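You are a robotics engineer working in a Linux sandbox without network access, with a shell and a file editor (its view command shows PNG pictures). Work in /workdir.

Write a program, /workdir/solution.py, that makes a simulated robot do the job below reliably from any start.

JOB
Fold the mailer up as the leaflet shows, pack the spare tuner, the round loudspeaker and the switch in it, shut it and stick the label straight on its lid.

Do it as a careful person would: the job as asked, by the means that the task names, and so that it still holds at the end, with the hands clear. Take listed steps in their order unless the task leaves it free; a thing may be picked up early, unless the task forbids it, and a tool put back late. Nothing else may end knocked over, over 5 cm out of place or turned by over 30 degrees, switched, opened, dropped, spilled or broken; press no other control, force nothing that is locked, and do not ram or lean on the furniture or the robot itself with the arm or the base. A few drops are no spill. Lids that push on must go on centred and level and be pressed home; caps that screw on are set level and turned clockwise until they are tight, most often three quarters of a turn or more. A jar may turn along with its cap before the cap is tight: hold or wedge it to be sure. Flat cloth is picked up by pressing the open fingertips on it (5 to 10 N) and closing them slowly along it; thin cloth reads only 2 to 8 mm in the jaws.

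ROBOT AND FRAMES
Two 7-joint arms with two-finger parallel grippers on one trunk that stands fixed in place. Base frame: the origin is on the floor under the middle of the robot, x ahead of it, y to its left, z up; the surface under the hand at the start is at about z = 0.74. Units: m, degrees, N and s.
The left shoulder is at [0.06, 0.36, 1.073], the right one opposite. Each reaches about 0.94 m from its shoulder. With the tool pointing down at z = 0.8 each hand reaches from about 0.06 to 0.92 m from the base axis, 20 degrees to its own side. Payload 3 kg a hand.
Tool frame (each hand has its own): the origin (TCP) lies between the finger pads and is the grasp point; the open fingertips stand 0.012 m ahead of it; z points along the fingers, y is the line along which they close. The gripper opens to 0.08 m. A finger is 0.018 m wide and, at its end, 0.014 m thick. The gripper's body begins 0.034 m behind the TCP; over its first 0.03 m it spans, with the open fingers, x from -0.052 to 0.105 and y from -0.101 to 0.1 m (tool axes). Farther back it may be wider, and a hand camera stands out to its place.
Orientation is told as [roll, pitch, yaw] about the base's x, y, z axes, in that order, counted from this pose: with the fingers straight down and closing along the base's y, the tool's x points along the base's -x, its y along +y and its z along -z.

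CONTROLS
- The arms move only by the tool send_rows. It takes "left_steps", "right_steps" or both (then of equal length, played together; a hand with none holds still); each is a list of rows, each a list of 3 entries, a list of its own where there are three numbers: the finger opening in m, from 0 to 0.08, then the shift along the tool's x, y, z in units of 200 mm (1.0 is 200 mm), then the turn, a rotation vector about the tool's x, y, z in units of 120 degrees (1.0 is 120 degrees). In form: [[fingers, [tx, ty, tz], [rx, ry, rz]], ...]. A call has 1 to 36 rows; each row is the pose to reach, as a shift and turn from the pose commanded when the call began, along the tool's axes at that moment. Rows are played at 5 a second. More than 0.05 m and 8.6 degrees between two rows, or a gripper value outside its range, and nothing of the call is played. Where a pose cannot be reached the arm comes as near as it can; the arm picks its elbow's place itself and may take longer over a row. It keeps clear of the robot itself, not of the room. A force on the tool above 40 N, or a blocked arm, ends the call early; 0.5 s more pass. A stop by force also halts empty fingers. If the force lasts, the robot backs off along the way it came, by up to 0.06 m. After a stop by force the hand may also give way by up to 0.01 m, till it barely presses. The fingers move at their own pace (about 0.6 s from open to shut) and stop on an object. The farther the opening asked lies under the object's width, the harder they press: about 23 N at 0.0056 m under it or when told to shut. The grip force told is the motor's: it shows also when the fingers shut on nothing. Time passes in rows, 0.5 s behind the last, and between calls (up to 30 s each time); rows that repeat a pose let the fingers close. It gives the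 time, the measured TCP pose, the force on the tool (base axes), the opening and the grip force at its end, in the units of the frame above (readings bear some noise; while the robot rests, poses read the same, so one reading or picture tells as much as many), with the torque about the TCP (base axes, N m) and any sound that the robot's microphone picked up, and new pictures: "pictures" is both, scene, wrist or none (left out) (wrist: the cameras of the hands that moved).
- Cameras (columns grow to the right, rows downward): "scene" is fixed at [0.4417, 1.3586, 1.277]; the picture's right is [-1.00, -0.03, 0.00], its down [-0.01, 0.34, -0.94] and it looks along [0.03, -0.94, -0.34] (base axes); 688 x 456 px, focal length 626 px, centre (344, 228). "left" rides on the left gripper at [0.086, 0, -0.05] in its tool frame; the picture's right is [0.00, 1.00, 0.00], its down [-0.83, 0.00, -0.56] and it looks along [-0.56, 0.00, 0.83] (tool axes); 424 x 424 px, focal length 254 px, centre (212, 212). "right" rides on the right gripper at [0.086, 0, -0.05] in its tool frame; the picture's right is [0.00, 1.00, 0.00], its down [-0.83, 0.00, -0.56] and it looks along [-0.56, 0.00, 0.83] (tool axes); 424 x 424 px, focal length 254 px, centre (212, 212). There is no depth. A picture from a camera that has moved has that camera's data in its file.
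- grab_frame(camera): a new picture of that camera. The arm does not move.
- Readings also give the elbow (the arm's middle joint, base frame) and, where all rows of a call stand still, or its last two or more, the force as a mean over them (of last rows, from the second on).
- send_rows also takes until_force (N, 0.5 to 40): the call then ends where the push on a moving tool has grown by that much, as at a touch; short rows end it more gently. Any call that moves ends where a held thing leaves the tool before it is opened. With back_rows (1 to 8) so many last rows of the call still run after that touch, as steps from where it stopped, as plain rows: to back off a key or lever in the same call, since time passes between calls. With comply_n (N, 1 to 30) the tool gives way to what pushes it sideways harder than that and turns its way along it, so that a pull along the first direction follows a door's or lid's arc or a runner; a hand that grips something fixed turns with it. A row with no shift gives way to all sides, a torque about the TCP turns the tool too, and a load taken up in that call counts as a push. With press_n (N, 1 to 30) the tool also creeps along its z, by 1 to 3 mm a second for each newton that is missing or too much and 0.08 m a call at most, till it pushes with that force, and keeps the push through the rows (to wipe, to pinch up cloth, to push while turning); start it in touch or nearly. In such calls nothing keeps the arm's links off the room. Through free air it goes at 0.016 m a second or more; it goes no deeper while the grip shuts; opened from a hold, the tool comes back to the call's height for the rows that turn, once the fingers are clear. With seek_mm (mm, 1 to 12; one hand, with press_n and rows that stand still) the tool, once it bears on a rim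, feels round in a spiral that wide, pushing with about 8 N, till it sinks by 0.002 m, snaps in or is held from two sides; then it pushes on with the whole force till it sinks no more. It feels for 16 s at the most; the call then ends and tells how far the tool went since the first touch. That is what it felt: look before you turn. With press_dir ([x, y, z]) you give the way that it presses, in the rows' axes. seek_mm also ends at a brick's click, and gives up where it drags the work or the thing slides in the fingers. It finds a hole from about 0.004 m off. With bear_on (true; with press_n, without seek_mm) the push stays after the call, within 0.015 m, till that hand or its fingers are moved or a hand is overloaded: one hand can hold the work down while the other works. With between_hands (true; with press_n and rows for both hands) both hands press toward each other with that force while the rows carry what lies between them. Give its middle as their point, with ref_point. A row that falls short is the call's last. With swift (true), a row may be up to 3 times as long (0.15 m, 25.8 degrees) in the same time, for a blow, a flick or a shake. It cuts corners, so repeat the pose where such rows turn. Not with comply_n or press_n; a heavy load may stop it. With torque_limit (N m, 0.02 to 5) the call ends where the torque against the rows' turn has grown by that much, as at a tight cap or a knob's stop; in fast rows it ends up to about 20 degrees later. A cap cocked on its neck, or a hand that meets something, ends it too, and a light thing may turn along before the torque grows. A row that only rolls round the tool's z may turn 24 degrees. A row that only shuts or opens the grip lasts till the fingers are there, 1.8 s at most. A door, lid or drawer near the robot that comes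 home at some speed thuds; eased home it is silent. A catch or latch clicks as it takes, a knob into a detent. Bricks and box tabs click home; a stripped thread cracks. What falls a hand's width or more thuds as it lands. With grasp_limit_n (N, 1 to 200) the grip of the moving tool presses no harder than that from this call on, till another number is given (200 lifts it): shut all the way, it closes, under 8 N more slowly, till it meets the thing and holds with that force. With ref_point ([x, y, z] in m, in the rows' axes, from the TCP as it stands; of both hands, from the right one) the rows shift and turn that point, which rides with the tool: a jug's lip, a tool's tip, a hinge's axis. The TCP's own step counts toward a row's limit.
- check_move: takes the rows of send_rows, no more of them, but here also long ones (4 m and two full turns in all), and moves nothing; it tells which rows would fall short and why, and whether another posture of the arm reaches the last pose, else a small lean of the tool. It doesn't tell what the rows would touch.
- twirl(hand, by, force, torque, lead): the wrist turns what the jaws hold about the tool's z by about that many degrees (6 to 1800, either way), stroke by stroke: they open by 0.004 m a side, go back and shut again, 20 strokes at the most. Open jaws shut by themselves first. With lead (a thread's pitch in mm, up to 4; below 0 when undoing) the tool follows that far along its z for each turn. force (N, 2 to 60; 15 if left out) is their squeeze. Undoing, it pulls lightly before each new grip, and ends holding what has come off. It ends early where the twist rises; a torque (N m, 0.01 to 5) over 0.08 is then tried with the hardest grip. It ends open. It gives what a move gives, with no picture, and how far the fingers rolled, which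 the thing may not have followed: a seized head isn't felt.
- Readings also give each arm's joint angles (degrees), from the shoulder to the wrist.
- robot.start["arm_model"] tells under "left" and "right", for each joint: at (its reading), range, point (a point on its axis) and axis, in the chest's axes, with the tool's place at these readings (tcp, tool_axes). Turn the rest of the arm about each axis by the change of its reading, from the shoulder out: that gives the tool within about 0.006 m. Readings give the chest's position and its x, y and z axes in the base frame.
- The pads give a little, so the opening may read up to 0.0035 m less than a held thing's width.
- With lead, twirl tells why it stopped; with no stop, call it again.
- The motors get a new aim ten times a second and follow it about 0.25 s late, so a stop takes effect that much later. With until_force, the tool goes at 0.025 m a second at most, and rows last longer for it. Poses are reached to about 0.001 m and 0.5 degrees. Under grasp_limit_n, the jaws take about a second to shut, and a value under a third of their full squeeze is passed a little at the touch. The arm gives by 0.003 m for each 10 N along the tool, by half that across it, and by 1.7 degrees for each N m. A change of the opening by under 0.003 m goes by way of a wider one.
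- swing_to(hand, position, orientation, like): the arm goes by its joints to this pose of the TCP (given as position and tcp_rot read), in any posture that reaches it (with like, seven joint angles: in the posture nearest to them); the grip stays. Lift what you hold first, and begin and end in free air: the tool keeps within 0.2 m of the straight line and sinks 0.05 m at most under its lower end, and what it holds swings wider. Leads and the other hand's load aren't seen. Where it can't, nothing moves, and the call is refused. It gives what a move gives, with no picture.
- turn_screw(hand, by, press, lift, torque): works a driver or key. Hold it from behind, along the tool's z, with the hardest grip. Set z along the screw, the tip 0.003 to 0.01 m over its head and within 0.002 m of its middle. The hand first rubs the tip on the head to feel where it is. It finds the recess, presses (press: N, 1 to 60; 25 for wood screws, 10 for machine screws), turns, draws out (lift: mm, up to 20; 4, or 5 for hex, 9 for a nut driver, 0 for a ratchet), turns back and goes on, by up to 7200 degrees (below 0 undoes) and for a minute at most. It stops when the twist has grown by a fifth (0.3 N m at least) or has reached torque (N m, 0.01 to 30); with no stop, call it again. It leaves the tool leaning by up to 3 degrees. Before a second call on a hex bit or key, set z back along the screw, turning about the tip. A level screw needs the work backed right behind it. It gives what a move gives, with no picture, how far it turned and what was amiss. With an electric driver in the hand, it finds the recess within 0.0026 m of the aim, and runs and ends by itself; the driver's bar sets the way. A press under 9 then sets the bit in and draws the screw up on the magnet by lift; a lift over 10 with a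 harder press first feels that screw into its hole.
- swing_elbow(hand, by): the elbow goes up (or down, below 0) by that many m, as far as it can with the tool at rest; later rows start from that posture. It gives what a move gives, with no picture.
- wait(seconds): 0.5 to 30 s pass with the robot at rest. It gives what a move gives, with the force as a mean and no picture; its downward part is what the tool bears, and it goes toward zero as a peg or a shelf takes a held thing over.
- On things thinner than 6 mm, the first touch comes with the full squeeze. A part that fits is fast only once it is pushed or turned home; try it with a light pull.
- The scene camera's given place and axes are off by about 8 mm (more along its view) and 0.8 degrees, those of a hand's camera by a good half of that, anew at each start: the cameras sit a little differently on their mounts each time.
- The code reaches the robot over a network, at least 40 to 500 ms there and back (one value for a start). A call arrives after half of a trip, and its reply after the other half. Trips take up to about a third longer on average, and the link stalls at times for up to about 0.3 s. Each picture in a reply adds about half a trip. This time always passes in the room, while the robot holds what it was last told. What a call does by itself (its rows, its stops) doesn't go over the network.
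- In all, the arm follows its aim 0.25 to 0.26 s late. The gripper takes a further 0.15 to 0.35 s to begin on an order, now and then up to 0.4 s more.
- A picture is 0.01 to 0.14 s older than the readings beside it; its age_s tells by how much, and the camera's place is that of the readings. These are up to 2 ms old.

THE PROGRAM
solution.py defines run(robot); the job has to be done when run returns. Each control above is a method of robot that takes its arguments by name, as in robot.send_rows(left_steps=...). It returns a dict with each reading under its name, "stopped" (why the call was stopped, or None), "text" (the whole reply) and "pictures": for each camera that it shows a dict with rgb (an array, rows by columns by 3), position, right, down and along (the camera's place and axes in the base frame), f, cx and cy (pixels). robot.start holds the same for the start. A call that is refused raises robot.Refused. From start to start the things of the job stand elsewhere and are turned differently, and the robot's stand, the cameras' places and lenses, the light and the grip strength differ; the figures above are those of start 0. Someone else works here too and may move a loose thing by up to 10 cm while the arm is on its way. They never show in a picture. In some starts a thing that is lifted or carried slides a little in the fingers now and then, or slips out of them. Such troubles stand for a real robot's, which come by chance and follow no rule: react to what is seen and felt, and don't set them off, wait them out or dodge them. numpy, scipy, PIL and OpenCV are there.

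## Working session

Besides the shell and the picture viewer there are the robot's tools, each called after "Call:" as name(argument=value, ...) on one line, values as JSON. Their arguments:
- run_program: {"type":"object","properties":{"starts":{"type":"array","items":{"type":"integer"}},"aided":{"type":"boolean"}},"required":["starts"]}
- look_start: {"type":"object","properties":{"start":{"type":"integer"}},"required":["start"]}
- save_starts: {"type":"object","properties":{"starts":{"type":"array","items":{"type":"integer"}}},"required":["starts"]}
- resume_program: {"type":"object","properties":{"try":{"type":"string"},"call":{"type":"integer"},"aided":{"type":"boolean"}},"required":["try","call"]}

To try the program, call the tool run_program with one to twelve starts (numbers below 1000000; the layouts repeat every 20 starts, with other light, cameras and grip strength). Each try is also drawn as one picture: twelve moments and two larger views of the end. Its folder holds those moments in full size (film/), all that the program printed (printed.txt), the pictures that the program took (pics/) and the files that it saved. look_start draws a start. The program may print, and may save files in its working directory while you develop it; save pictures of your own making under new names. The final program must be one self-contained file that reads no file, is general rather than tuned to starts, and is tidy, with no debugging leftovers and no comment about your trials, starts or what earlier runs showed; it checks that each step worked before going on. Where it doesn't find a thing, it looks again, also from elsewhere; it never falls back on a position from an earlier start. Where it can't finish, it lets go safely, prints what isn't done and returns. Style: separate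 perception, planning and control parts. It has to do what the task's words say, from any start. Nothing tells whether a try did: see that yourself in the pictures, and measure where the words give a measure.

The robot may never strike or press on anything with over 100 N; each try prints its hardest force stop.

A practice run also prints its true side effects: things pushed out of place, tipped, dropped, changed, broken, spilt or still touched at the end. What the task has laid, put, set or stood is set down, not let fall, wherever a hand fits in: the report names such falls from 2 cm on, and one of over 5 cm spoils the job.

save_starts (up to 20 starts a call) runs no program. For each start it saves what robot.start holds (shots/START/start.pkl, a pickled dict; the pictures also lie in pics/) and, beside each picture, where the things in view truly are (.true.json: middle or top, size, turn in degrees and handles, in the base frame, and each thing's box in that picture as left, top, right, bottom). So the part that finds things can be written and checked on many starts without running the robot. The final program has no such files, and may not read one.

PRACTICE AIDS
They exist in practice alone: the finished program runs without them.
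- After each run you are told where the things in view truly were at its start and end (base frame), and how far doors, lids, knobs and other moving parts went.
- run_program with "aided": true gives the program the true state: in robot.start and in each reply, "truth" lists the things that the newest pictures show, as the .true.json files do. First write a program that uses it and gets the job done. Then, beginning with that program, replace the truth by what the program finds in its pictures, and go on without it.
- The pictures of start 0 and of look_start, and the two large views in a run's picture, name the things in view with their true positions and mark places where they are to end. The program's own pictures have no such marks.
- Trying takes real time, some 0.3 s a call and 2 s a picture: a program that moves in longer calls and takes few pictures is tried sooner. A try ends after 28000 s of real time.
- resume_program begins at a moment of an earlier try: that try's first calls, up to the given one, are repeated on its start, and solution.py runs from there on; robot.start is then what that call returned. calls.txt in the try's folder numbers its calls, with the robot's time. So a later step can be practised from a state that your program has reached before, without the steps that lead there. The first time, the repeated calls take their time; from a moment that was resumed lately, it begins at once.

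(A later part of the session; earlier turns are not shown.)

```bash
cd /workdir && wc -l src/* dev/t1.py dev/build.py && cat dev/build.py dev/t1.py && cat src/ctl.py
```

```text
  125 src/ctl.py
  226 src/geom.py
  276 src/percep.py
  521 src/plan.py
  729 src/steps.py
   14 dev/t1.py
   11 dev/build.py
 1902 total
import sys,json,glob
# build.py tail.py [until=title] [run:start:title ...]
tail=sys.argv[1]; sts=[]; until=None
for a in sys.argv[2:]:
    if a.startswith('until='): until=a[6:]; continue
    r,s,t=a.split(':'); d=glob.glob(f'/workdir/runs/{int(r):03d}_start{s}')+glob.glob(f'/workdir/runs/{int(r):03d}_start{s}_*'); d=d[0]
    st=[json.loads(l) for l in open(d+'/marks.txt') if t in json.loads(l)['name']][0]; sts.append(st)
    print('resume',d.replace('/workdir/',''),st['call'],st['name'])
parts=[open(f'/workdir/src/{n}.py').read() for n in('geom','percep','plan','ctl','steps')]
src=''.join(parts)+f'\nSTATES={sts!r}\nUNTIL={until!r}\n'+open('/workdir/dev/dbg.py').read()+open(tail).read()
compile(src,'s','exec'); open('/workdir/solution.py','w').write(src)
def run(robot):
    job = begin(robot); steps = job.steps(); names = [s[0] for s in steps]
    try:
        if not STATE:
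            job.survey()
            if TRUTH: log('   survey', offset(job))
        for s in steps[names.index(STATE['name']) if STATE else 0:]:
            mark(job, s[0])
            if UNTIL and UNTIL in s[0]: return
            job.attempt(*s)
        mark(job, 'end')
    except Trouble as e:
        log('GAVE UP', e)
    job.retreat()


class Trouble(Exception):
    """A step didn't go as it should."""


class Arms:
    """Drives both arms along paths of poses in the base frame and keeps track of their aims."""

    def __init__(self, robot):
        self.robot = robot
        self.reading = robot.start
        self.clicks = 0
        self.aim = {}
        for hand in HANDS:
            self.aim[hand] = self.pose(hand)

    def note(self, reply):
        if 'left_position' in reply:
            self.reading = reply
        self.clicks += str(reply.get('heard', '')).count('click')
        return reply

    def pose(self, hand):
        """The measured pose."""
        point = vec(*self.reading[hand + '_position']) * 1000
        level = Rotation.from_euler('xyz', self.reading[hand + '_tcp_rot'], degrees=True)
        posture = (level * Rotation.from_euler('z', 180, degrees=True)).as_euler('ZYX', degrees=True)
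        known = hand in self.aim
        posture[0] = wrap(posture[0], self.aim[hand][3] if known else wrist_middle(hand, point))
        return np.r_[point, posture, self.aim[hand][6] if known else min(80.0, self.opening(hand))]

    def opening(self, hand):
        return self.reading[hand + '_gripper_width'] * 1000

    def force(self, hand):
        return vec(*self.reading.get(hand + '_mean force', self.reading[hand + '_ft_force']))

    def rows(self, paths, speed, spin):
        """Each hand's poses at five a second; the hands pass their waypoints together."""
        now = {hand: self.aim[hand] for hand in paths}
        rows = {hand: [] for hand in paths}
        for k in range(max(len(path) for path in paths.values())):
            goal, count = {}, 1
            for hand, path in paths.items():
                goal[hand] = path[min(k, len(path) - 1)].copy()
                goal[hand][3] = wrap(goal[hand][3], now[hand][3])
                step = goal[hand] - now[hand]
                seconds = max(np.linalg.norm(step[:3]) / speed, np.linalg.norm(step[3:6]) / spin)
                count = max(count, int(np.ceil(5 * seconds - 1e-6)))
            for hand in paths:
                part = np.linspace(now[hand], goal[hand], count + 1)[1:]
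                part[:, 6] = goal[hand][6]
                rows[hand].extend(part)
            now = goal
        return rows

    def steps(self, hand, rows):
        start, axes = self.aim[hand][:3], tool_axes(self.aim[hand][3:6])
        return [[float(row[6]) / 1000, (axes.T @ (row[:3] - start) / 200).tolist(),
                 (Rotation.from_matrix(axes.T @ tool_axes(row[3:6])).as_rotvec(degrees=True) / 120).tolist()]
                for row in rows]

    def move(self, paths, speed=200.0, spin=35.0, rest=0, **options):
        """Play the hands' paths together; tell why the move was stopped, or None. A slow move goes on after a jolt."""
        paths = {hand: np.atleast_2d(np.array(path, float)) for hand, path in paths.items()}
        rows = {hand: part + part[-1:] * rest for hand, part in self.rows(paths, speed, spin).items()}
        jolts = 2 if speed <= 60 else 0
        while (count := min(36, *map(len, rows.values()))):
            while any(np.abs(part[count - 1] - self.aim[hand])[3:6].sum() > 160 for hand, part in rows.items()):
                count -= 1
            steps = {hand + '_steps': self.steps(hand, part[:count]) for hand, part in rows.items()}
            reply = self.note(self.robot.send_rows(**steps, **options))
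            stopped = reply['stopped'] or next((key for key in reply if 'out of reach' in key), '')
            row = re.search(r'row (\d+)', stopped)
            count = min(count, int(row[1])) if row else count
            self.aim.update({hand: part[count - 1].copy() for hand, part in rows.items()})
            if not stopped:
                rows = {hand: part[count:] for hand, part in rows.items()}
                continue
            jolted = 'passed its limit' in stopped
            paths = {hand: [self.pose(hand), *part[count - 1:]] for hand, part in rows.items()}
            for hand in HANDS:
                if jolted and hand not in rows and np.linalg.norm((self.aim[hand] - self.pose(hand))[:3]) > 2:
                    paths[hand] = [self.aim[hand]]
            self.aim.update({hand: self.pose(hand) for hand in paths})
            if not ('left the tool' in stopped or jolted and jolts):
                return stopped
            jolts -= jolted
            rows = self.rows(paths, min(speed, 15) if jolted else speed, spin)
        return None

    def can_follow(self, hand, path):
        for speed in (125, 250, 500):
            rows = self.rows({hand: np.array(path)}, speed, 0.3 * speed)[hand]
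            if len(rows) <= 36:
                break
        reply = self.robot.check_move(**{hand + '_steps': self.steps(hand, rows[:36])})
        if 'short' in reply['text']: log('   check', hand, reply['text'][:260])
        return 'would fall short' not in reply['text']

    def wait(self, seconds):
        for part in np.diff(span(0, seconds, 30)):
            self.note(self.robot.wait(seconds=float(part)))

    def look(self, camera):
        return self.note(self.robot.grab_frame(camera=camera))['pictures'][camera]

    def joints(self, hand):
        return np.array(self.reading[hand + '_joint angles'])

    def swing(self, hand, pose, joints):
        """Go by the joints to a pose, in the posture nearest to these angles; tell whether there was a way."""
        level = Rotation.from_euler('ZYX', pose[3:6], degrees=True) * Rotation.from_euler('z', 180, degrees=True)
        try:
            reply = self.note(self.robot.swing_to(hand=hand, position=(pose[:3] / 1000).tolist(), like=joints.tolist(),
                                                  orientation=level.as_euler('xyz', degrees=True).tolist()))
        except self.robot.Refused as refusal:
            log('   refused', hand, str(refusal)[:150])
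            return False
        self.aim[hand] = np.r_[pose[:6], self.aim[hand][6]]
        if reply['stopped']:
            self.aim[hand] = self.pose(hand)
            raise Trouble(reply['stopped'])
        return True
```

```bash
cd /workdir && cat src/steps.py | sed -n 1,380p
```

```text
class Worker:
    """Moves the hands in the mailer's frame, drags the mailer about and takes pictures."""

    def __init__(self, robot):
        self.arms = Arms(robot)
        self.models = {hand: ArmModel(robot.start, hand) for hand in HANDS}
        self.mounts = {hand: np.zeros(len(MOUNT_SPREAD)) for hand in HANDS}
        self.room = Room(min(-460, 1000 * robot.start['right_elbow'][1] - 130))
        self.box, self.angles = Frame((450, 0, TABLE), -90), {}
        self.failed_at, self.tried = [], []

    def here(self, hand):
        return self.box.local(self.arms.aim[hand])

    def force(self, hand):
        return self.box.axes.T @ self.arms.force(hand)

    def go(self, paths, **options):
        """Move along paths given in the mailer's frame."""
        stopped = self.arms.move({hand: self.box.place(path) for hand, path in paths.items()}, **options)
        if stopped:
            raise Trouble(stopped)

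    def shift(self, hand, x=0.0, y=0.0, z=0.0, grip=None, **options):
        self.go({hand: shifted(self.here(hand), x, y, z, grip)}, **options)

    def rise(self, hand):
        """Draw the hand straight up, as far as the arm can; set upright where it can't otherwise."""
        for lean in (1, 0):
            aim = self.arms.aim[hand]
            if aim[2] > TABLE + HIGH - 1 or not self.arms.move({hand: raised(aim, TABLE + HIGH) * (1, 1, 1, 1, lean, lean, 1)}):
                return
        if self.here(hand)[2] < 120:
            raise Trouble(f'the {hand} hand is stuck')

    def withdraw(self):
        """Draw both hands up; the higher one goes first, and out of the other's way."""
        first, second = sorted(HANDS, key=lambda hand: -self.arms.aim[hand][2])
        if self.here(second)[2] < HIGH - 1:
            self.park(first)
            self.rise(second)

    def outline(self, hand):
        return self.models[hand].outline(self.arms.joints(hand))

    def postures(self, hand, poses):
        return self.models[hand].postures(poses, self.outline(OTHER[hand]), self.room)

    def sweeps_clear(self, hand, joints):
        """Whether the arm keeps clear of the room and the mailer while its joints go straight to these angles."""
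        balls = self.models[hand].outline(np.linspace(self.arms.joints(hand), joints, 20))
        card = np.linalg.norm(balls[:, :, None] - self.box.to_base(card_points(self.angles)), axis=3).min(2)
        gaps = (np.minimum(self.room.clearance(balls), card) - BALLS).min(1)
        return gaps.min() > min(35, gaps[0] - 10, gaps[-1] - 10)

    def travel(self, hand, pose, joints, splits=3):
        """Swing to a pose of the base frame; where there is no clear direct way, by way of postures in between."""
        if (splits < 2 or self.sweeps_clear(hand, joints)) and self.arms.swing(hand, pose, joints):
            return
        if not splits:
            raise Trouble(f'the {hand} arm finds no way')
        log('   split', hand, splits)
        self.travel(hand, *self.models[hand].halfway(self.arms.joints(hand), joints), splits - 1)
        self.travel(hand, pose, joints, splits - 1)

    def hover(self, hand, path, later=(), partner=None):
        """Go high above the path's start, in a posture that can follow it and leaves room for the partner's path."""
        self.rise(hand)
        poses = from_above(self.box.place([*path, *later]))
        ways = self.postures(hand, poses)
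        if partner is not None:
            other, work = self.models[OTHER[hand]], from_above(partner)
            ways = [(strain + other.postures(work, self.models[hand].outline(joints[-1]), self.room)[0][0], joints)
                    for strain, joints in ways]
            ways.sort(key=lambda way: way[0])
        self.planned(hand, ways[0][1][0], ways[0][0])
        for strain, joints in ways:
            if strain < ways[0][0] + 25:
                self.travel(hand, poses[0], joints[0])
                if self.arms.can_follow(hand, poses[1:len(path) + 1]):
                    return
        raise Trouble(f'the {hand} arm cannot follow its path from any posture')

    def enter(self, hand, path, later=(), partner=None):
        self.hover(hand, path, later, partner)
        self.go({hand: [shifted(path[0], z=25), path[0]]})

    def reach(self, options, partner=None):
        """Go above the first of these paths, each a hand and poses of the base frame, that its arm can follow."""
        for k, (hand, path) in enumerate(options):
            model = self.models[hand]
            self.park(OTHER[hand], model.outline(model.postures(from_above(path), None, self.room)[0][1][::3]))
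            with suppress(Trouble):
                self.hover(hand, self.box.local(path), partner=partner)
                return k
        raise Trouble('no hand reaches it')

    def pair_up(self, ways):
        """In the easiest of these ways, one hand holds the blank down; tell the other hand and the start of its path."""
        costs = share_out(self.room, self.models, self.box, ways)
        for _ in range(5):
            self.tried.append(min(costs, key=lambda way: costs[way] + 3 * self.tried.count(way) * (1 + costs[way] / 5)))
            holder, (hold, path) = self.tried[-1][0], ways[self.tried[-1][1]]
            try:
                self.park(OTHER[holder])
                self.enter(holder, [shifted(hold, z=6)], partner=self.box.place(path))
                self.enter(OTHER[holder], path)
            except Trouble:
                self.withdraw()
                continue
            self.press(holder, hold, 24)
            return OTHER[holder], path[0]
        raise Trouble('the hands are in each other\'s way')

    def park(self, hand, beside=None):
        """Draw the hand straight up, then away from the mailer, and from where the other arm is going to be."""
        self.rise(hand)
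        away = self.arms.aim[hand][:2] - self.box.origin[:2]
        if beside is None and np.linalg.norm(away) > 335 and SIDE[hand] * away[1] < -150:
            return
        other, options = self.outline(OTHER[hand]), []
        other = other if beside is None else np.r_[other, beside]
        points = [self.box.origin + (350 * cos(angle), -SIDE[hand] * 350 * sin(angle), HIGH + 30) for angle in (105, 90, 120, 70)]
        for point in (*points, vec(300, -SIDE[hand] * 430, 1200), vec(550, -SIDE[hand] * 430, 1250)):
            pose = np.r_[point, wrist_middle(hand, point) - 45 * SIDE[hand], 0, 0, 80]
            strain, joints = self.models[hand].postures([pose], other, self.room)[0]
            if beside is not None:
                strain += np.exp((70 - gap_between(self.models[hand].outline(joints), beside, True)[0]) / 25)
            options.append((strain, pose, joints[0]))
            if strain < 1:
                break
        self.travel(hand, *min(options, key=lambda option: option[0])[1:])

    def sight(self, hand, target, distance, posture):
        """Take a picture of a point from about this posture; from farther back where the arm would strain."""
        back = np.r_[SHOULDER[hand] - target[:2], 0]
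        axis, options = np.cross((0, 0, 1), back) / np.linalg.norm(back), []
        for lean, swing in ((0, 0), (12, 0), (0, 30), (0, -30), (24, 0), (12, 30), (12, -30), (-12, 0), (24, 30), (24, -30)):
            pose = swung(view_pose(target, distance, posture + vec(swing, 0, 0)), target, axis, lean)
            strain, joints = self.postures(hand, [pose])[0]
            options.append((strain + 0.3 * len(options), pose, joints[0]))
            if strain < 1.5:
                break
        self.rise(hand)
        self.travel(hand, *min(options, key=lambda option: option[0])[1:])
        return self.picture(hand)

    def picture(self, hand):
        if self.arms.aim[hand][6] < 80:
            self.shift(hand, grip=80, rest=2)
        self.arms.wait(0.5)
        return View(self.arms.look(hand), self.mounts[hand])

    def press(self, hand, pose, newtons=20.0):
        """Set the fingertips down from just above, and lower them till they bear with this force."""
        self.go({hand: shifted(pose, z=-newtons / 5)}, speed=7, rest=2)
        for _ in range(4):
            missing = newtons - self.force(hand)[2]
            if abs(missing) < 0.8 + newtons / 8:
                break
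            self.shift(hand, z=-np.clip(0.35 * missing, -3, 4), speed=7, rest=2)
        self.report('pressed', hand)

    def take_wall(self, hand, hold, work, thickness=CARD):
        """Grip a wall, and drag the mailer to where there is room for the work that follows."""
        goal = best_place(self.room, self.models, self.box, self.angles, work, self.failed_at)
        load = np.r_[card_points(self.angles), hand_points([hold])]
        frames = self.room.drag_path(load, self.box, goal)
        partner = goal.place(work[0][OTHER[hand]]) if OTHER[hand] in work[0] else None
        self.park(OTHER[hand])
        later = [*[frame.place(hold) for frame in frames], *goal.place(work[0].get(hand, [hold]))]
        self.grip_wall(hand, hold, thickness, self.box.local(later), partner)
        self.go({hand: self.box.local([frame.place(self.here(hand)) for frame in frames])}, speed=80, spin=20)
        self.box = goal
        self.check_grip(hand, thickness - 2, thickness + 3, 'the wall')
        self.report('dragged', hand)

    def grip_wall(self, hand, hold, thickness=CARD, then=(), partner=None):
        path = [shifted(hold, z=35), hold, *then]
        self.enter(hand, path, [raised(path[-1], HIGH - 60), path[-1]], partner)
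        self.go({hand: hold}, speed=80)
        self.shift(hand, grip=0, rest=3)
        self.report('gripped', hand)
        self.check_grip(hand, thickness - 2, thickness + 3, 'the wall')

    def check_grip(self, hand, least, most, what):
        if not least < self.arms.opening(hand) < most:
            raise Trouble(f'the {hand} hand does not hold {what}')

    def let_go(self, hand):
        self.shift(hand, grip=40, rest=2)
        self.shift(hand, y=-8, z=60)

    def retreat(self):
        """Let go of whatever the hands hold or bear on, and draw them up."""
        for hand in HANDS:
            aim = self.arms.aim[hand]
            if aim[6] == 0 and self.arms.opening(hand) > 16:
                self.arms.move({hand: np.r_[aim[:2], TABLE + 18, aim[3:]]}, until_force=4)
            if aim[2] < TABLE + HIGH - 1:
                self.arms.move({hand: shifted(self.arms.aim[hand], z=2, grip=max(aim[6], 56))}, rest=2, grasp_limit_n=200)
        with suppress(Trouble):
            self.withdraw()


class Job(Worker):
    """The steps of the job, each with the look that checks it."""

    def __init__(self, robot):
        super().__init__(robot)
        self.board = self.label = None

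    def survey(self):
        """Find what is on the table, and set both cameras right by the flat blank."""
        wide = [self.sight('left', vec(500, 300, TABLE), 520, (180, -10, 0)),
                self.sight('right', vec(470, -400, TABLE), 500, (180, -10, 20))]
        self.room.wall_y = table_edge(wide, 1, span(-900, -380, 4), span(380, 700, 10))
        self.box, close = find_blank(wide).frame, []
        for hand in HANDS:
            self.park(OTHER[hand])
            for distance, posture in ((420, (180, -18, 0)), (400, (180 + 90 * SIDE[hand], -8, 0)), (420, (0, -22, 0))):
                close.append(self.sight(hand, self.box.to_base((0, 40, 0)), distance, posture))
        self.box = fit(close, find_blank(close[::3]), calibrate=True, radii=(9, 6, 4, 3, 2, 2)).frame
        self.furnish(find_board(wide).frame, find_label(wide).frame, find_leaflet(wide).frame,
                     table_edge(wide + close, 0, span(190, 420, 4), span(-400, 500, 10)))

    def furnish(self, board, label, leaflet, edge):
        self.board, self.label, self.room.leaflet, self.room.edge_x = board, label, leaflet, max(edge, STAND_X)
        self.room.add('board', board, 75, 120, BOARD.thickness)
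        self.room.add('parts', board, 38, 105, 28)
        self.room.add('feeder', label.moved(y=50.6), 60, 59, FEEDER.thickness)
        self.room.add('label', label, LABEL_X, LABEL_Y, FEEDER.thickness)

    def locate(self, hand, doubtful=()):
        """Measure where the mailer stands, and how the doubtful creases are bent."""
        for hand, distance in ((hand, 400), (OTHER[hand], 470)):
            self.park(OTHER[hand])
            views = [self.sight(hand, self.box.to_base((0, 30, 20)), distance, posture)
                     for posture in ((180, 5, 0), (180 + 90 * SIDE[hand], 5, 0))]
            mailer = find_mailer(views, Thing(MAILER, self.box, self.angles), doubtful)
            self.located(views, mailer)
            if agreement(views, mailer) > 0.55:
                self.box = mailer.frame
                self.angles.update({name: mailer.angles.get(name, 0.0) for name in (*doubtful, 'back wall')})
                return
        raise Trouble('the mailer is not to be made out')

    def feel_rim(self, hand, newtons, steps):
        """Step towards the lid till the fingers push with this force; tell whether they do."""
        for _ in range(steps):
            self.report('edge', hand)
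            missing = newtons + self.force(hand)[1]
            if missing < 1.5:
                return True
            self.shift(hand, y=min(0.45 * missing, 3.5), speed=5, rest=2)
        return False

    def prise_front_wall(self):
        """Bring the fingertips, just over the table, against the wall's rim, and lift it by friction."""
        def poses(stages, y=0.0, z=0.0):
            return {hand: [shifted(prise_pose(*stage, start[0], start[3]), y=y, z=z) for stage in stages]}

        hand, start = self.pair_up(prise_ways())
        lag = 0.0
        for _ in range(3):
            self.go(poses([(0, 60)], lag, 1.4), speed=10, rest=2)
            for _ in range(2):
                self.shift(hand, y=3.5, z=TABLE + TIP + 0.7 - self.arms.pose(hand)[2], speed=5, rest=2)
            if not self.feel_rim(hand, 17.5, 10):
                raise Trouble('the fingers find no hold on the front wall')
            rim = self.box.local(self.arms.pose(hand))[1] + FINGER_X
            radius, lag = rim + 54.5 - self.here(hand)[1] - FINGER_X, rim + 54.5 + BASE_Y
            self.go(poses([(angle, radius + angle / 15) for angle in span(3, 48, 4.5)], lag), speed=40)
            self.report('prised', hand)
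            lifted = np.linalg.norm(self.force(hand)) > 3
            self.go(poses([(38, 53), (28, 57), (17, 62)], lag), speed=40)
            if lifted:
                break
        self.go({hand: shifted(self.here(hand), y=-4, z=40), OTHER[hand]: shifted(self.here(OTHER[hand]), z=50)}, speed=60)
        self.angles['front wall'] = 16

    def raise_front_wall(self):
        """Push the wall well over, and hold it there till its crease has set."""
        hand, start = self.pair_up(sweep_ways())
        sweep = wall_sweep(start[0], start[3])
        self.go({hand: sweep[0]}, speed=20, rest=2)
        if self.angles['front wall'] < 30:
            self.feel_rim(hand, 5, 5)
        sweep = shifted(sweep, y=self.here(hand)[1] - sweep[0, 1])
        self.go({hand: sweep}, speed=60, rest=2)
        self.report('over', hand)
        self.arms.wait(30)
        self.go({hand: sweep[:6:-1]}, speed=60)
        self.go({hand: shifted(self.here(hand), y=-3, z=70), OTHER[hand]: shifted(self.here(OTHER[hand]), z=110)})
        self.angles['front wall'] = 82

    def raise_back_wall(self):
        """Lift the base to start the crease, then sweep wall, lid and tuck flap over by their far rim."""
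        def carried(angle):
            return make_pose(arc_point((-72, BASE_Y), (0, -1), angle, 2 * BASE_Y, 0), (180, 0, angle / 4), 0, (0, 0, 40.5))

        def push(angle, gap=0.0):
            return push_pose((10, BASE_Y), vec(0, 1), BACK_CHAIN, angle, (-90, -25, 0), 50, gap, 12)

        hinge_hold, flap_hold = press_pose(68, 76, (83, 14, 15), 0), press_pose(-192, 0, (180, 5, 0), 50)
        tilt, sweep = [carried(angle) for angle in span(0, 45, 5)], [push(angle) for angle in span(12, 146, 5)]
        if self.angles.get('back wall', 0) < 12:
            self.take_wall('left', front_hold('left', 72, 0), [{'left': tilt[::3], 'right': [hinge_hold]},
                                                               {'left': [flap_hold], 'right': [push(12, 25), *sweep[::3]]}])
            self.enter('right', [shifted(hinge_hold, z=6)])
            self.press('right', hinge_hold)
            self.go({'left': tilt}, speed=60, rest=2)
            self.report('base up', 'left')
            self.arms.wait(10)
            self.go({'left': tilt[:4:-1]}, speed=60, rest=2)
            self.shift('right', z=70)
            self.go({'left': tilt[4::-1]}, speed=60, rest=2)
            self.angles['back wall'] = 19
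            self.shift('left', grip=80, rest=4)
            self.shift('left', y=6, z=60)
            self.report('let go', 'left', 'scene')
        self.park('right')
        self.enter('left', [shifted(flap_hold, z=40), shifted(flap_hold, z=6)], partner=self.box.place(sweep[::3]))
        self.go({'left': shifted(flap_hold, z=6)}, speed=25)
        self.press('left', flap_hold)
        self.enter('right', [push(12, 25), *sweep[::3]])
        self.go({'right': sweep[:5]}, speed=30, rest=2)
        self.report('30', 'right')
        self.go({'right': sweep[5:]}, speed=100, rest=2)
        self.report('146', 'right')
        self.arms.wait(30)
        self.go({'right': sweep[:11:-1]}, speed=100, rest=2)
        self.shift('right', y=15, z=20)
        self.angles['back wall'] = 74

    def fold_ears(self, side):
        anchor = OTHER[side]
        hold, paths = front_hold(anchor, 72, 15), {}
        for wall, gap, aside in (('front', 10, 0), ('back', 16, 35)):
            start = ear_pose(wall, 0, gap)
            paths[wall] = on_side(side, [shifted(start, x=aside, z=45), shifted(start, x=aside), start,
                                         *[ear_pose(wall, angle) for angle in span(0, 160, 8)]])
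        self.take_wall(anchor, hold, [{anchor: [hold], side: path[1::3]} for path in paths.values()])
        self.shift(anchor, z=-2, speed=10)
        for wall, path in paths.items():
            self.enter(side, path)
            self.go({side: path[1:]}, speed=70, rest=2)
            self.report(wall + ' 160', side + ' ' + anchor)
            self.arms.wait(8)
            back = [ear_pose(wall, angle, 2) for angle in span(160, 75, 10)]
            self.go({side: on_side(side, [*back, ear_pose(wall, 75, 25)])}, speed=70)
            self.angles[f'{side} {wall} ear'] = 95
        self.let_go(anchor)

    def close_side(self, side):
        """Tilt the box to start the crease, raise the outer wall, roll the inner one over the ears and lock it."""
        anchor = OTHER[side]
        hold, anchor_hold = front_hold(side, 62, -14), front_hold(anchor, 72 if side == 'right' else 66, 24)
        tilt = on_side(side, [shifted(rolled(front_hold('right', 62, -14), angle), z=1, grip=0) for angle in span(0, 52, 6)])
        rise = on_side(side, [flap_pose(18, 12), *[flap_pose(angle) for angle in span(18, 90, 8)]])
        reach = [*rise[::2], on_side(side, roll_pose(120, 50))]
        upright = [back_wall_pose(68, 25), *[back_wall_pose(angle) for angle in span(68, 90, 5)]]
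        work = [{side: tilt[::3]}, {anchor: [anchor_hold], side: reach},
                {side: [reach[-1], on_side(side, pinch_pose(24))], anchor: upright[::3]}]
        self.take_wall(side, hold, work if side == 'right' else work[:2])
        if self.angles.get(side + ' outer wall', 0) < 16:
            self.go({side: tilt}, speed=60, spin=20, rest=2)
            self.report('tilted', side)
            self.arms.wait(10)
            self.go({side: [*tilt[::-1], shifted(hold, grip=0)]}, speed=60, spin=20, rest=2)
            self.angles[side + ' outer wall'] = 24
        self.let_go(side)
        self.park(side)
        self.grip_wall(anchor, anchor_hold, partner=self.box.place(reach))
        self.shift(anchor, z=-3, speed=10)
        self.enter(side, reach, later=[on_side(side, pinch_pose(24))])
        self.go({side: rise[1:]}, speed=60, rest=2)
        self.report('90', side + ' ' + anchor, 'scene')
```

```bash
cd /workdir && cat src/steps.py | sed -n 380,729p
```

```text
        self.report('90', side + ' ' + anchor, 'scene')
        self.roll(side, [(10, 12), (25, 30), (40, 45), (55, 60), (70, 70), (85, 70)])
        self.arms.wait(6)
        self.roll(side, [(95, 70), (105, 66), (112, 50), (125, 44), (132, 40)])
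        if side == 'right':
            self.arms.wait(4)
            self.roll(side, [(125, 44), (113, 49)])
        self.let_go(anchor)
        if side == 'right':
            self.enter(anchor, upright)
            self.go({anchor: upright[1:]}, speed=40, rest=2)
        else:
            self.park(anchor)
        self.lock(side)
        if side == 'right':
            self.shift(anchor, y=40, z=20)
        self.angles.update({side + ' outer wall': 90, side + ' wall top': 90, side + ' inner wall': 90, 'back wall': 86,
                            'front wall': 88, side + ' front ear': 90, side + ' back ear': 90})

    def roll(self, side, stages, pitch=0.0):
        self.go({side: on_side(side, [roll_pose(*stage, pitch) for stage in stages])}, speed=40, rest=2)
        self.report(stages[-1], side + ' ' + OTHER[side])

    def lock(self, side):
        """Pinch the rolled wall flat, and slide down on it till its tabs click into the floor."""
        def pinch(z, **options):
            self.go({side: on_side(side, pinch_pose(z))}, speed=12, rest=4, **options)
            self.report(('pinch', z, self.arms.clicks), side)

        self.roll(side, [(135, 40), (143, 34)], 4)
        for grips in ((31, 28), (24, 20), (16, 12)):
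            path = [make_pose((BASE_X + 2, -2, 41), (-90, 4, 12), grip, (0, -grip / 2, -7)) for grip in grips]
            self.go({side: on_side(side, path)}, speed=8, spin=15, rest=3)
            self.report(grips, side)
        pinch(32, grasp_limit_n=16)
        pinch(29, grasp_limit_n=5)
        depth = 24.0
        for _ in range(9):
            pinch(depth)
            if self.arms.clicks >= 2:
                break
            depth -= np.clip(0.35 * (34 - self.force(side)[2]), -1, 3)
        locked = self.arms.clicks > 0
        self.shift(side, z=4, speed=12)
        self.shift(side, grip=24 if locked else 70, rest=3, grasp_limit_n=200)
        self.shift(side, z=60)

    def seat_side(self, side):
        """Press on top of the side wall till both of its tabs have clicked home."""
        spots = [on_side(side, press_pose(BASE_X - 6, y, (-90, 0, 0), 0, WALL + CARD + 1)) for y in (-14, 12, -32)]
        self.park(OTHER[side])
        self.enter(side, shifted(np.array(spots), z=6))
        for spot, newtons in zip(spots, (24, 30, 30)):
            self.go({side: [raised(self.here(side), spot[2] + 6), shifted(spot, z=6)]}, speed=60)
            self.press(side, spot, newtons)
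            self.arms.wait(10)
            self.report('held', side)
            if self.arms.clicks >= 2:
                break
        self.shift(side, z=40)
        log('   clicks', self.arms.clicks)
        self.arms.clicks = 0

    def level(self, point):
        """How high the ground is at this place: on the board, in the mailer or on the table."""
        on_board = (np.abs(self.board.to_local(point)[:2]) < (75, 120)).all()
        return TABLE + BOARD.thickness * on_board + CARD * in_mailer(self.box, point)

    def find_part(self, name, hand):
        """Look for a part on its board; failing that, on the way to the mailer, in it and round it."""
        for share, distance, reach in ((0, 340, 190), (0.55, 420, 190), (1, 340, 80), (1, 460, 240)):
            middle = self.board.origin + share * (self.box.origin - self.board.origin)
            postures = ((180, -10, 0), (90, -10, 0)) if share < 1 else ((180, 10, 0), (90, 15, 0))
            part = find_part([self.sight(hand, middle, distance, posture) for posture in postures], name, middle, reach, self.level)
            if part:
                return part
        raise Trouble(f'the {name} is not to be seen')

    def make_room(self, point):
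        """Drag the mailer away from a point that a hand has to reach down to."""
        hand = 'right' if self.box.to_local(point)[0] < 0 else 'left'
        hold = side_hold(hand)
        self.room.add('reach', Frame(point, self.box.yaw), 130, 130, 300)
        try:
            self.take_wall(hand, hold, [{hand: [hold]}, {'left': [make_pose((0, 0, 30), (-90, 0, 0), 60)]}], SIDE_WALL)
        finally:
            del self.room.blocks['reach']
        self.leave_side_wall(hand)
        self.park('right')

    def pack(self, name):
        """Set the part on the mailer's floor, and see that it lies there."""
        self.park('right')
        part = self.find_part(name, 'left')
        if in_mailer(self.box, part.frame.origin):
            return
        if in_the_way(self.box, part.frame.origin):
            self.make_room(part.frame.origin)
        hand, carry = self.pick_up(name, part)
        self.go({hand: [*carry[1:-1], shifted(carry[-1], z=45)]})
        self.check_grip(hand, 16, 64, 'the ' + name)
        for _ in range(4):
            self.arms.move({hand: self.box.place(carry[-1])}, until_force=4, rest=1)
            self.report('down', hand)
            if self.here(hand)[2] < carry[-1][2] + 3 or self.force(hand)[2] > 2:
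                break
        self.shift(hand, grip=self.arms.opening(hand) + 6, rest=3)
        self.shift(hand, z=90, speed=80)
        self.part_left(name)
        self.rise(hand)
        if not lies_at(self.picture(hand), self.box, carry[-1][:3] * (1, 1, 0.7)):
            raise Trouble(f'the {name} is not seen in the mailer')

    def pick_up(self, name, part):
        """Grip the part in the way that suits the arms best; tell the hand, and the path on which to carry it."""
        grips = part_grips(self.room, self.models, name, part.frame, self.box)
        paths = [(hand, self.box.place(carry_path(hand, name, grip, part.frame, self.box))) for hand, grip in grips]
        chosen = self.reach(paths)
        hand, grip = grips[chosen]
        self.go({hand: self.box.local(shifted(paths[chosen][1][0], z=90, grip=80))})
        part = confirm([self.picture(hand)], part)
        if not part:
            raise Trouble(f'the {name} has moved')
        self.part_seen(name, part)
        path = carry_path(hand, name, grip, part.frame, self.box)
        self.go({hand: shifted(path[0], z=40)})
        self.go({hand: path[0]}, speed=25, rest=1, until_force=6)
        self.shift(hand, grip=0, rest=3)
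        self.report('held', hand)
        self.check_grip(hand, 16, 64, 'the ' + name)
        return hand, shifted(path, grip=0)

    def fold_wing(self, side):
        anchor = OTHER[side]
        self.room.blocks.pop('parts', None)
        hold = side_hold(anchor)
        path = on_side(side, [shifted(wing_pose(0, 14), x=20), wing_pose(0, 14), *[wing_pose(angle) for angle in span(0, 160, 8)]])
        self.take_wall(anchor, hold, [{anchor: [hold], side: path[::3]}], SIDE_WALL)
        self.shift(anchor, z=-2, speed=10)
        self.enter(side, path)
        self.go({side: path[1:]}, speed=70, rest=2)
        self.report('160', side + ' ' + anchor)
        self.arms.wait(8)
        self.go({side: on_side(side, [*[wing_pose(angle, 2) for angle in span(160, 80, 10)], wing_pose(80, 30)])}, speed=70)
        self.shift(side, x=30 * SIDE[side])
        self.leave_side_wall(anchor)
        self.angles[side + ' lid wing'] = 95

    def leave_side_wall(self, hand):
        self.shift(hand, grip=30, rest=2)
        self.shift(hand, y=-20, z=50)

    def crease_tuck(self):
        """Start the tuck flap's crease, at a place that has room for shutting and labelling too."""
        hold, path = side_hold('left'), [fork_pose(angle, 6) for angle in span(0, 80, 8)]
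        work = [{'left': [hold], 'right': path[::3]}, {'left': [lid_pose(36, 8), lid_pose(90)]},
                {'right': [tuck_pose(*stage) for stage in (TUCK_ALONE + TUCK_GUIDED)[::2]]}]
        layer, _, swing = label_grips(self.room, self.models, self.label, Frame((480, 0, TABLE), -90))[0]
        self.take_wall('left', hold, [*work, label_work(layer, swing)], SIDE_WALL)
        self.shift('left', z=-2, speed=10)
        self.enter('right', [shifted(path[0], z=55, grip=40), *path])
        self.go({'right': shifted(path[0], grip=40)}, speed=80)
        self.shift('right', grip=0, rest=3, speed=40)
        self.check_grip('right', 1, 6, 'the tuck flap')
        self.go({'right': path[0]}, rest=3)
        self.go({'right': path}, rest=4)
        self.report('80', 'left right')
        self.go({'right': path[:3:-1]})
        self.go({'right': fork_pose(36, 30)}, rest=2)
        self.shift('right', y=-35, z=48)
        self.leave_side_wall('left')
        self.angles['tuck flap'] = 31

    def shut(self):
        """One hand bends the tuck flap and steers it behind the front wall; the other brings the lid down."""
        self.park('left')
        self.enter('right', [tuck_pose(*TUCK_ALONE[0], 10), *[tuck_pose(*stage) for stage in TUCK_ALONE + TUCK_GUIDED]],
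                   partner=self.box.place([lid_pose(68)]))
        lags = np.linspace(16 if self.failed_at else 0, 0, len(TUCK_ALONE))
        self.shift('right', y=lags[0])
        self.go({'right': [shifted(tuck_pose(*stage), y=lag) for stage, lag in zip(TUCK_ALONE, lags)]}, speed=50, rest=3)
        self.report('alone', 'right', 'scene')
        if self.force('right')[2] < 1:
            raise Trouble('the fingers missed the tuck flap')
        self.enter('left', [lid_pose(36, 8)], later=[lid_pose(42)])
        for part in (TUCK_GUIDED[:3], TUCK_GUIDED[3:5], TUCK_GUIDED[5:]):
            self.go({'right': [tuck_pose(*stage) for stage in part], 'left': [lid_pose(lid) for lid, _ in part]}, speed=40, rest=2)
            self.report(part[-1], 'right left', 'scene')
        self.go({'right': shifted(self.here('right'), y=-12, z=6), 'left': lid_pose(72)}, speed=30, rest=2)
        self.go({'right': shifted(self.here('right'), y=-30, z=40), 'left': lid_pose(76)}, speed=60)
        for lid in (84, 90, 94):
            self.go({'left': lid_pose(lid)}, speed=20, rest=2)
            self.report(lid, 'left')
        self.arms.wait(10)
        self.shift('left', z=60, speed=30)
        self.angles.update({'back wall': 90, 'lid': 90, 'tuck flap': 90, 'left lid wing': 92, 'right lid wing': 92})

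    def find_label(self, hand):
        for distance, posture in ((260, (180, -10, 0)), (420, (180, -10, 0)), (420, (270, -10, 0))):
            views = [self.sight(hand, self.label.origin, distance, posture)]
            label = confirm(views, find_label(views))
            if label:
                return label.frame
        raise Trouble('the label is not to be seen')

    def stick_label(self):
        self.park('left')
        self.label = self.find_label('right')
        hand, slope, swing = self.rehearse(label_grips(self.room, self.models, self.label, self.box))
        path = self.box.local(label_path(slope, swing, self.label))
        self.go({hand: path[:2]})
        self.peel_label(hand, label_approach(slope, swing))
        self.go({hand: shifted(path[-2:], grip=0)}, speed=100)
        for lag in (0, -6, 6):
            self.lay_label(hand, *self.meet_on_lid(hand, swing, lag))
            if self.label_on_lid(OTHER[hand]):
                return
        raise Trouble('the label does not stay on the lid')

    def rehearse(self, grips):
        """A peeled label can't be put down: go through the motions first, and tell the grip with which they work."""
        for hand, slope, swing in grips:
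            with suppress(Trouble):
                self.meet_on_lid(hand, swing)
                if np.linalg.norm(self.force(hand)) < 4:
                    self.withdraw()
                    self.reach([(hand, label_path(slope, swing, self.label))])
                    return hand, slope, swing
            self.withdraw()
        raise Trouble('no hand reaches the label')

    def meet_on_lid(self, hand, swing, lag=0.0):
        """Lower one hand to where it lays the label, and bring the other over it; tell their poses for laying."""
        work = label_work(hand, swing)
        pose, hold = work[hand][0], shifted(work[OTHER[hand]][0], y=lag)
        self.reach([(hand, self.box.place([pose]))], self.box.place([hold]))
        self.go({hand: shifted(pose, z=50)}, speed=100)
        self.go({hand: pose}, speed=15, rest=2)
        self.label_report('laid', hand, self.box.moved(*LABEL_PLACE.origin))
        self.enter(OTHER[hand], [shifted(hold, y=30, z=25), shifted(hold, z=6)])
        return pose, hold

    def peel_label(self, hand, path):
        """Pinch the label's jutting edge, and keep a pull on it till it has come off its liner."""
        def go(poses, **options):
            self.go({hand: self.box.local(self.label.place(poses))}, **options)

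        go(path[:2])
        go(path[2:], speed=20, rest=2)
        held = shifted(path[-1], y=1, z=-1, grip=0)
        for grip in (9, 4, 0):
            go(shifted(held, grip=grip), speed=20, rest=3)
        self.label_report('gripped', hand)
        go(shifted(held, y=-2, z=10), speed=10, rest=2)
        self.label_report('pull', hand)
        if np.linalg.norm(self.arms.force(hand)) < 2.5:
            raise Trouble('the fingers missed the label')
        for _ in range(50):
            self.arms.wait(5)
            if np.linalg.norm(self.arms.force(hand)) < 1.5:
                break
        self.label_report('waited', hand)
        go(shifted(held, y=-2, z=60), speed=15)
        self.label_report('up', hand)

    def lay_label(self, hand, pose, hold):
        """The other hand presses the label's far part on, so that the pad comes off its glue."""
        presser = OTHER[hand]
        self.go({presser: shifted(hold, z=6)}, speed=40)
        self.press(presser, hold, 9)
        self.go({hand: shifted(pose, z=2, grip=6)}, speed=20, rest=3)
        self.go({hand: [shifted(pose, y=-back, z=2 + 0.7 * back, grip=6) for back in (1, 2, 4, 8, 16, 25)]}, speed=6, rest=2)
        self.label_report('off', hand, self.box.moved(*LABEL_PLACE.origin))
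        self.shift(presser, z=30, speed=40)
        self.shift(hand, y=-20, z=30)
        self.park(presser)
        self.park(hand)

    def label_on_lid(self, hand):
        """Where the label lies on the lid, if it does."""
        self.park(OTHER[hand])
        place = self.box.moved(*LABEL_PLACE.origin)
        for distance, posture in ((300, (180, -10, 0)), (380, (180 + 90 * SIDE[hand], -10, 0))):
            views = [self.sight(hand, place.origin, distance, posture)]
            label = confirm(views, narrow(views, Thing(LABEL, place), 40, 30, 3))
            if label:
                log('   label at', place.to_local(label.frame.origin), round(label.frame.yaw - place.yaw, 1))
                return label.frame
        return None

    def dab_label(self):
        """Press the label on all over, and measure how straight it lies."""
        hand = 'left' if self.box.origin[1] > 0 else 'right'
        label = self.label_on_lid(hand) or self.box.moved(*LABEL_PLACE.origin)
        spots = self.box.local(label.place([press_pose(x, y, (-90, 0, 0), 0, 0) for y in (21, 0, -21) for x in (0, -26, 26)]))
        self.enter(hand, shifted(spots, z=12))
        for spot in spots:
            self.go({hand: [raised(self.here(hand), spot[2] + 12), shifted(spot, z=12), shifted(spot, z=3)]}, speed=60)
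            self.press(hand, spot, 11)
        self.shift(hand, z=40, speed=40)
        self.label_report('dabbed', hand, self.box.moved(*LABEL_PLACE.origin))
        label = self.label_on_lid(hand)
        if not label:
            raise Trouble('the label is not seen on the lid')
        if abs(skew := wrap(label.yaw - self.box.yaw)) > 4:
            print(f'not done: the label sticks {abs(skew):.0f} degrees askew')

    def attempt(self, title, action, goal, looker):
        """Do a step and look at the result, till the creases named in the goal stand within their bounds."""
        self.failed_at, self.tried, look = [], [], goal is not None
        goal = goal or {}
        for _ in range(6):
            trouble = None
            try:
                action()
                self.withdraw()
            except (Trouble, self.arms.robot.Refused) as error:
                trouble = error
                log('TROUBLE', error, self.arms.joints('left'), self.arms.joints('right'))
                self.retreat()
            if look or trouble:
                self.locate(looker, goal)
            wrong = [name for name, (low, high) in goal.items() if not low < self.angles[name] < high]
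            if not wrong and not trouble:
                return
            print(f'{title}: {trouble or "not as it should be: " + ", ".join(wrong)}')
            if goal and not wrong:
                return
            self.failed_at.append(self.box)
        raise Trouble('six attempts failed')

    def steps(self):
        """Per step: its title, its action, the bounds of the crease angles after it, and the hand that looks at them."""
        steps = [('start the front crease', self.prise_front_wall, {'front wall': (10, 110)}, 'left'),
                 ('raise the front wall', self.raise_front_wall, {'front wall': (68, 110)}, 'left'),
                 ('raise the back wall', self.raise_back_wall, {'back wall': (66, 100)}, 'left')]
        for side in ('right', 'left'):
            goal = {f'{side} {wall} ear': (65, 135) for wall in ('front', 'back')}
            steps.append((f'fold the {side} ears', partial(self.fold_ears, side), goal, 'right'))
        for side in ('right', 'left'):
            steps.append((f'close the {side} side', partial(self.close_side, side), {side + ' outer wall': (78, 102)}, 'left'))
            steps.append((f'press the {side} side home', partial(self.seat_side, side), None, 'left'))
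        steps.append(('press the right side down again', partial(self.seat_side, 'right'), None, 'left'))
        steps += [('pack the ' + name, partial(self.pack, name), None, 'left') for name in PARTS]
        steps += [(f'fold the {side} wing', partial(self.fold_wing, side), {side + ' lid wing': (70, 125)}, 'left')
                  for side in HANDS]
        return steps + [('crease the tuck flap', self.crease_tuck, {}, 'right'),
                        ('shut the lid', self.shut, {'lid': (72, 105)}, 'right'),
                        ('stick the label on', self.stick_label, None, 'right'),
                        ('press the label down', self.dab_label, None, 'right')]
```

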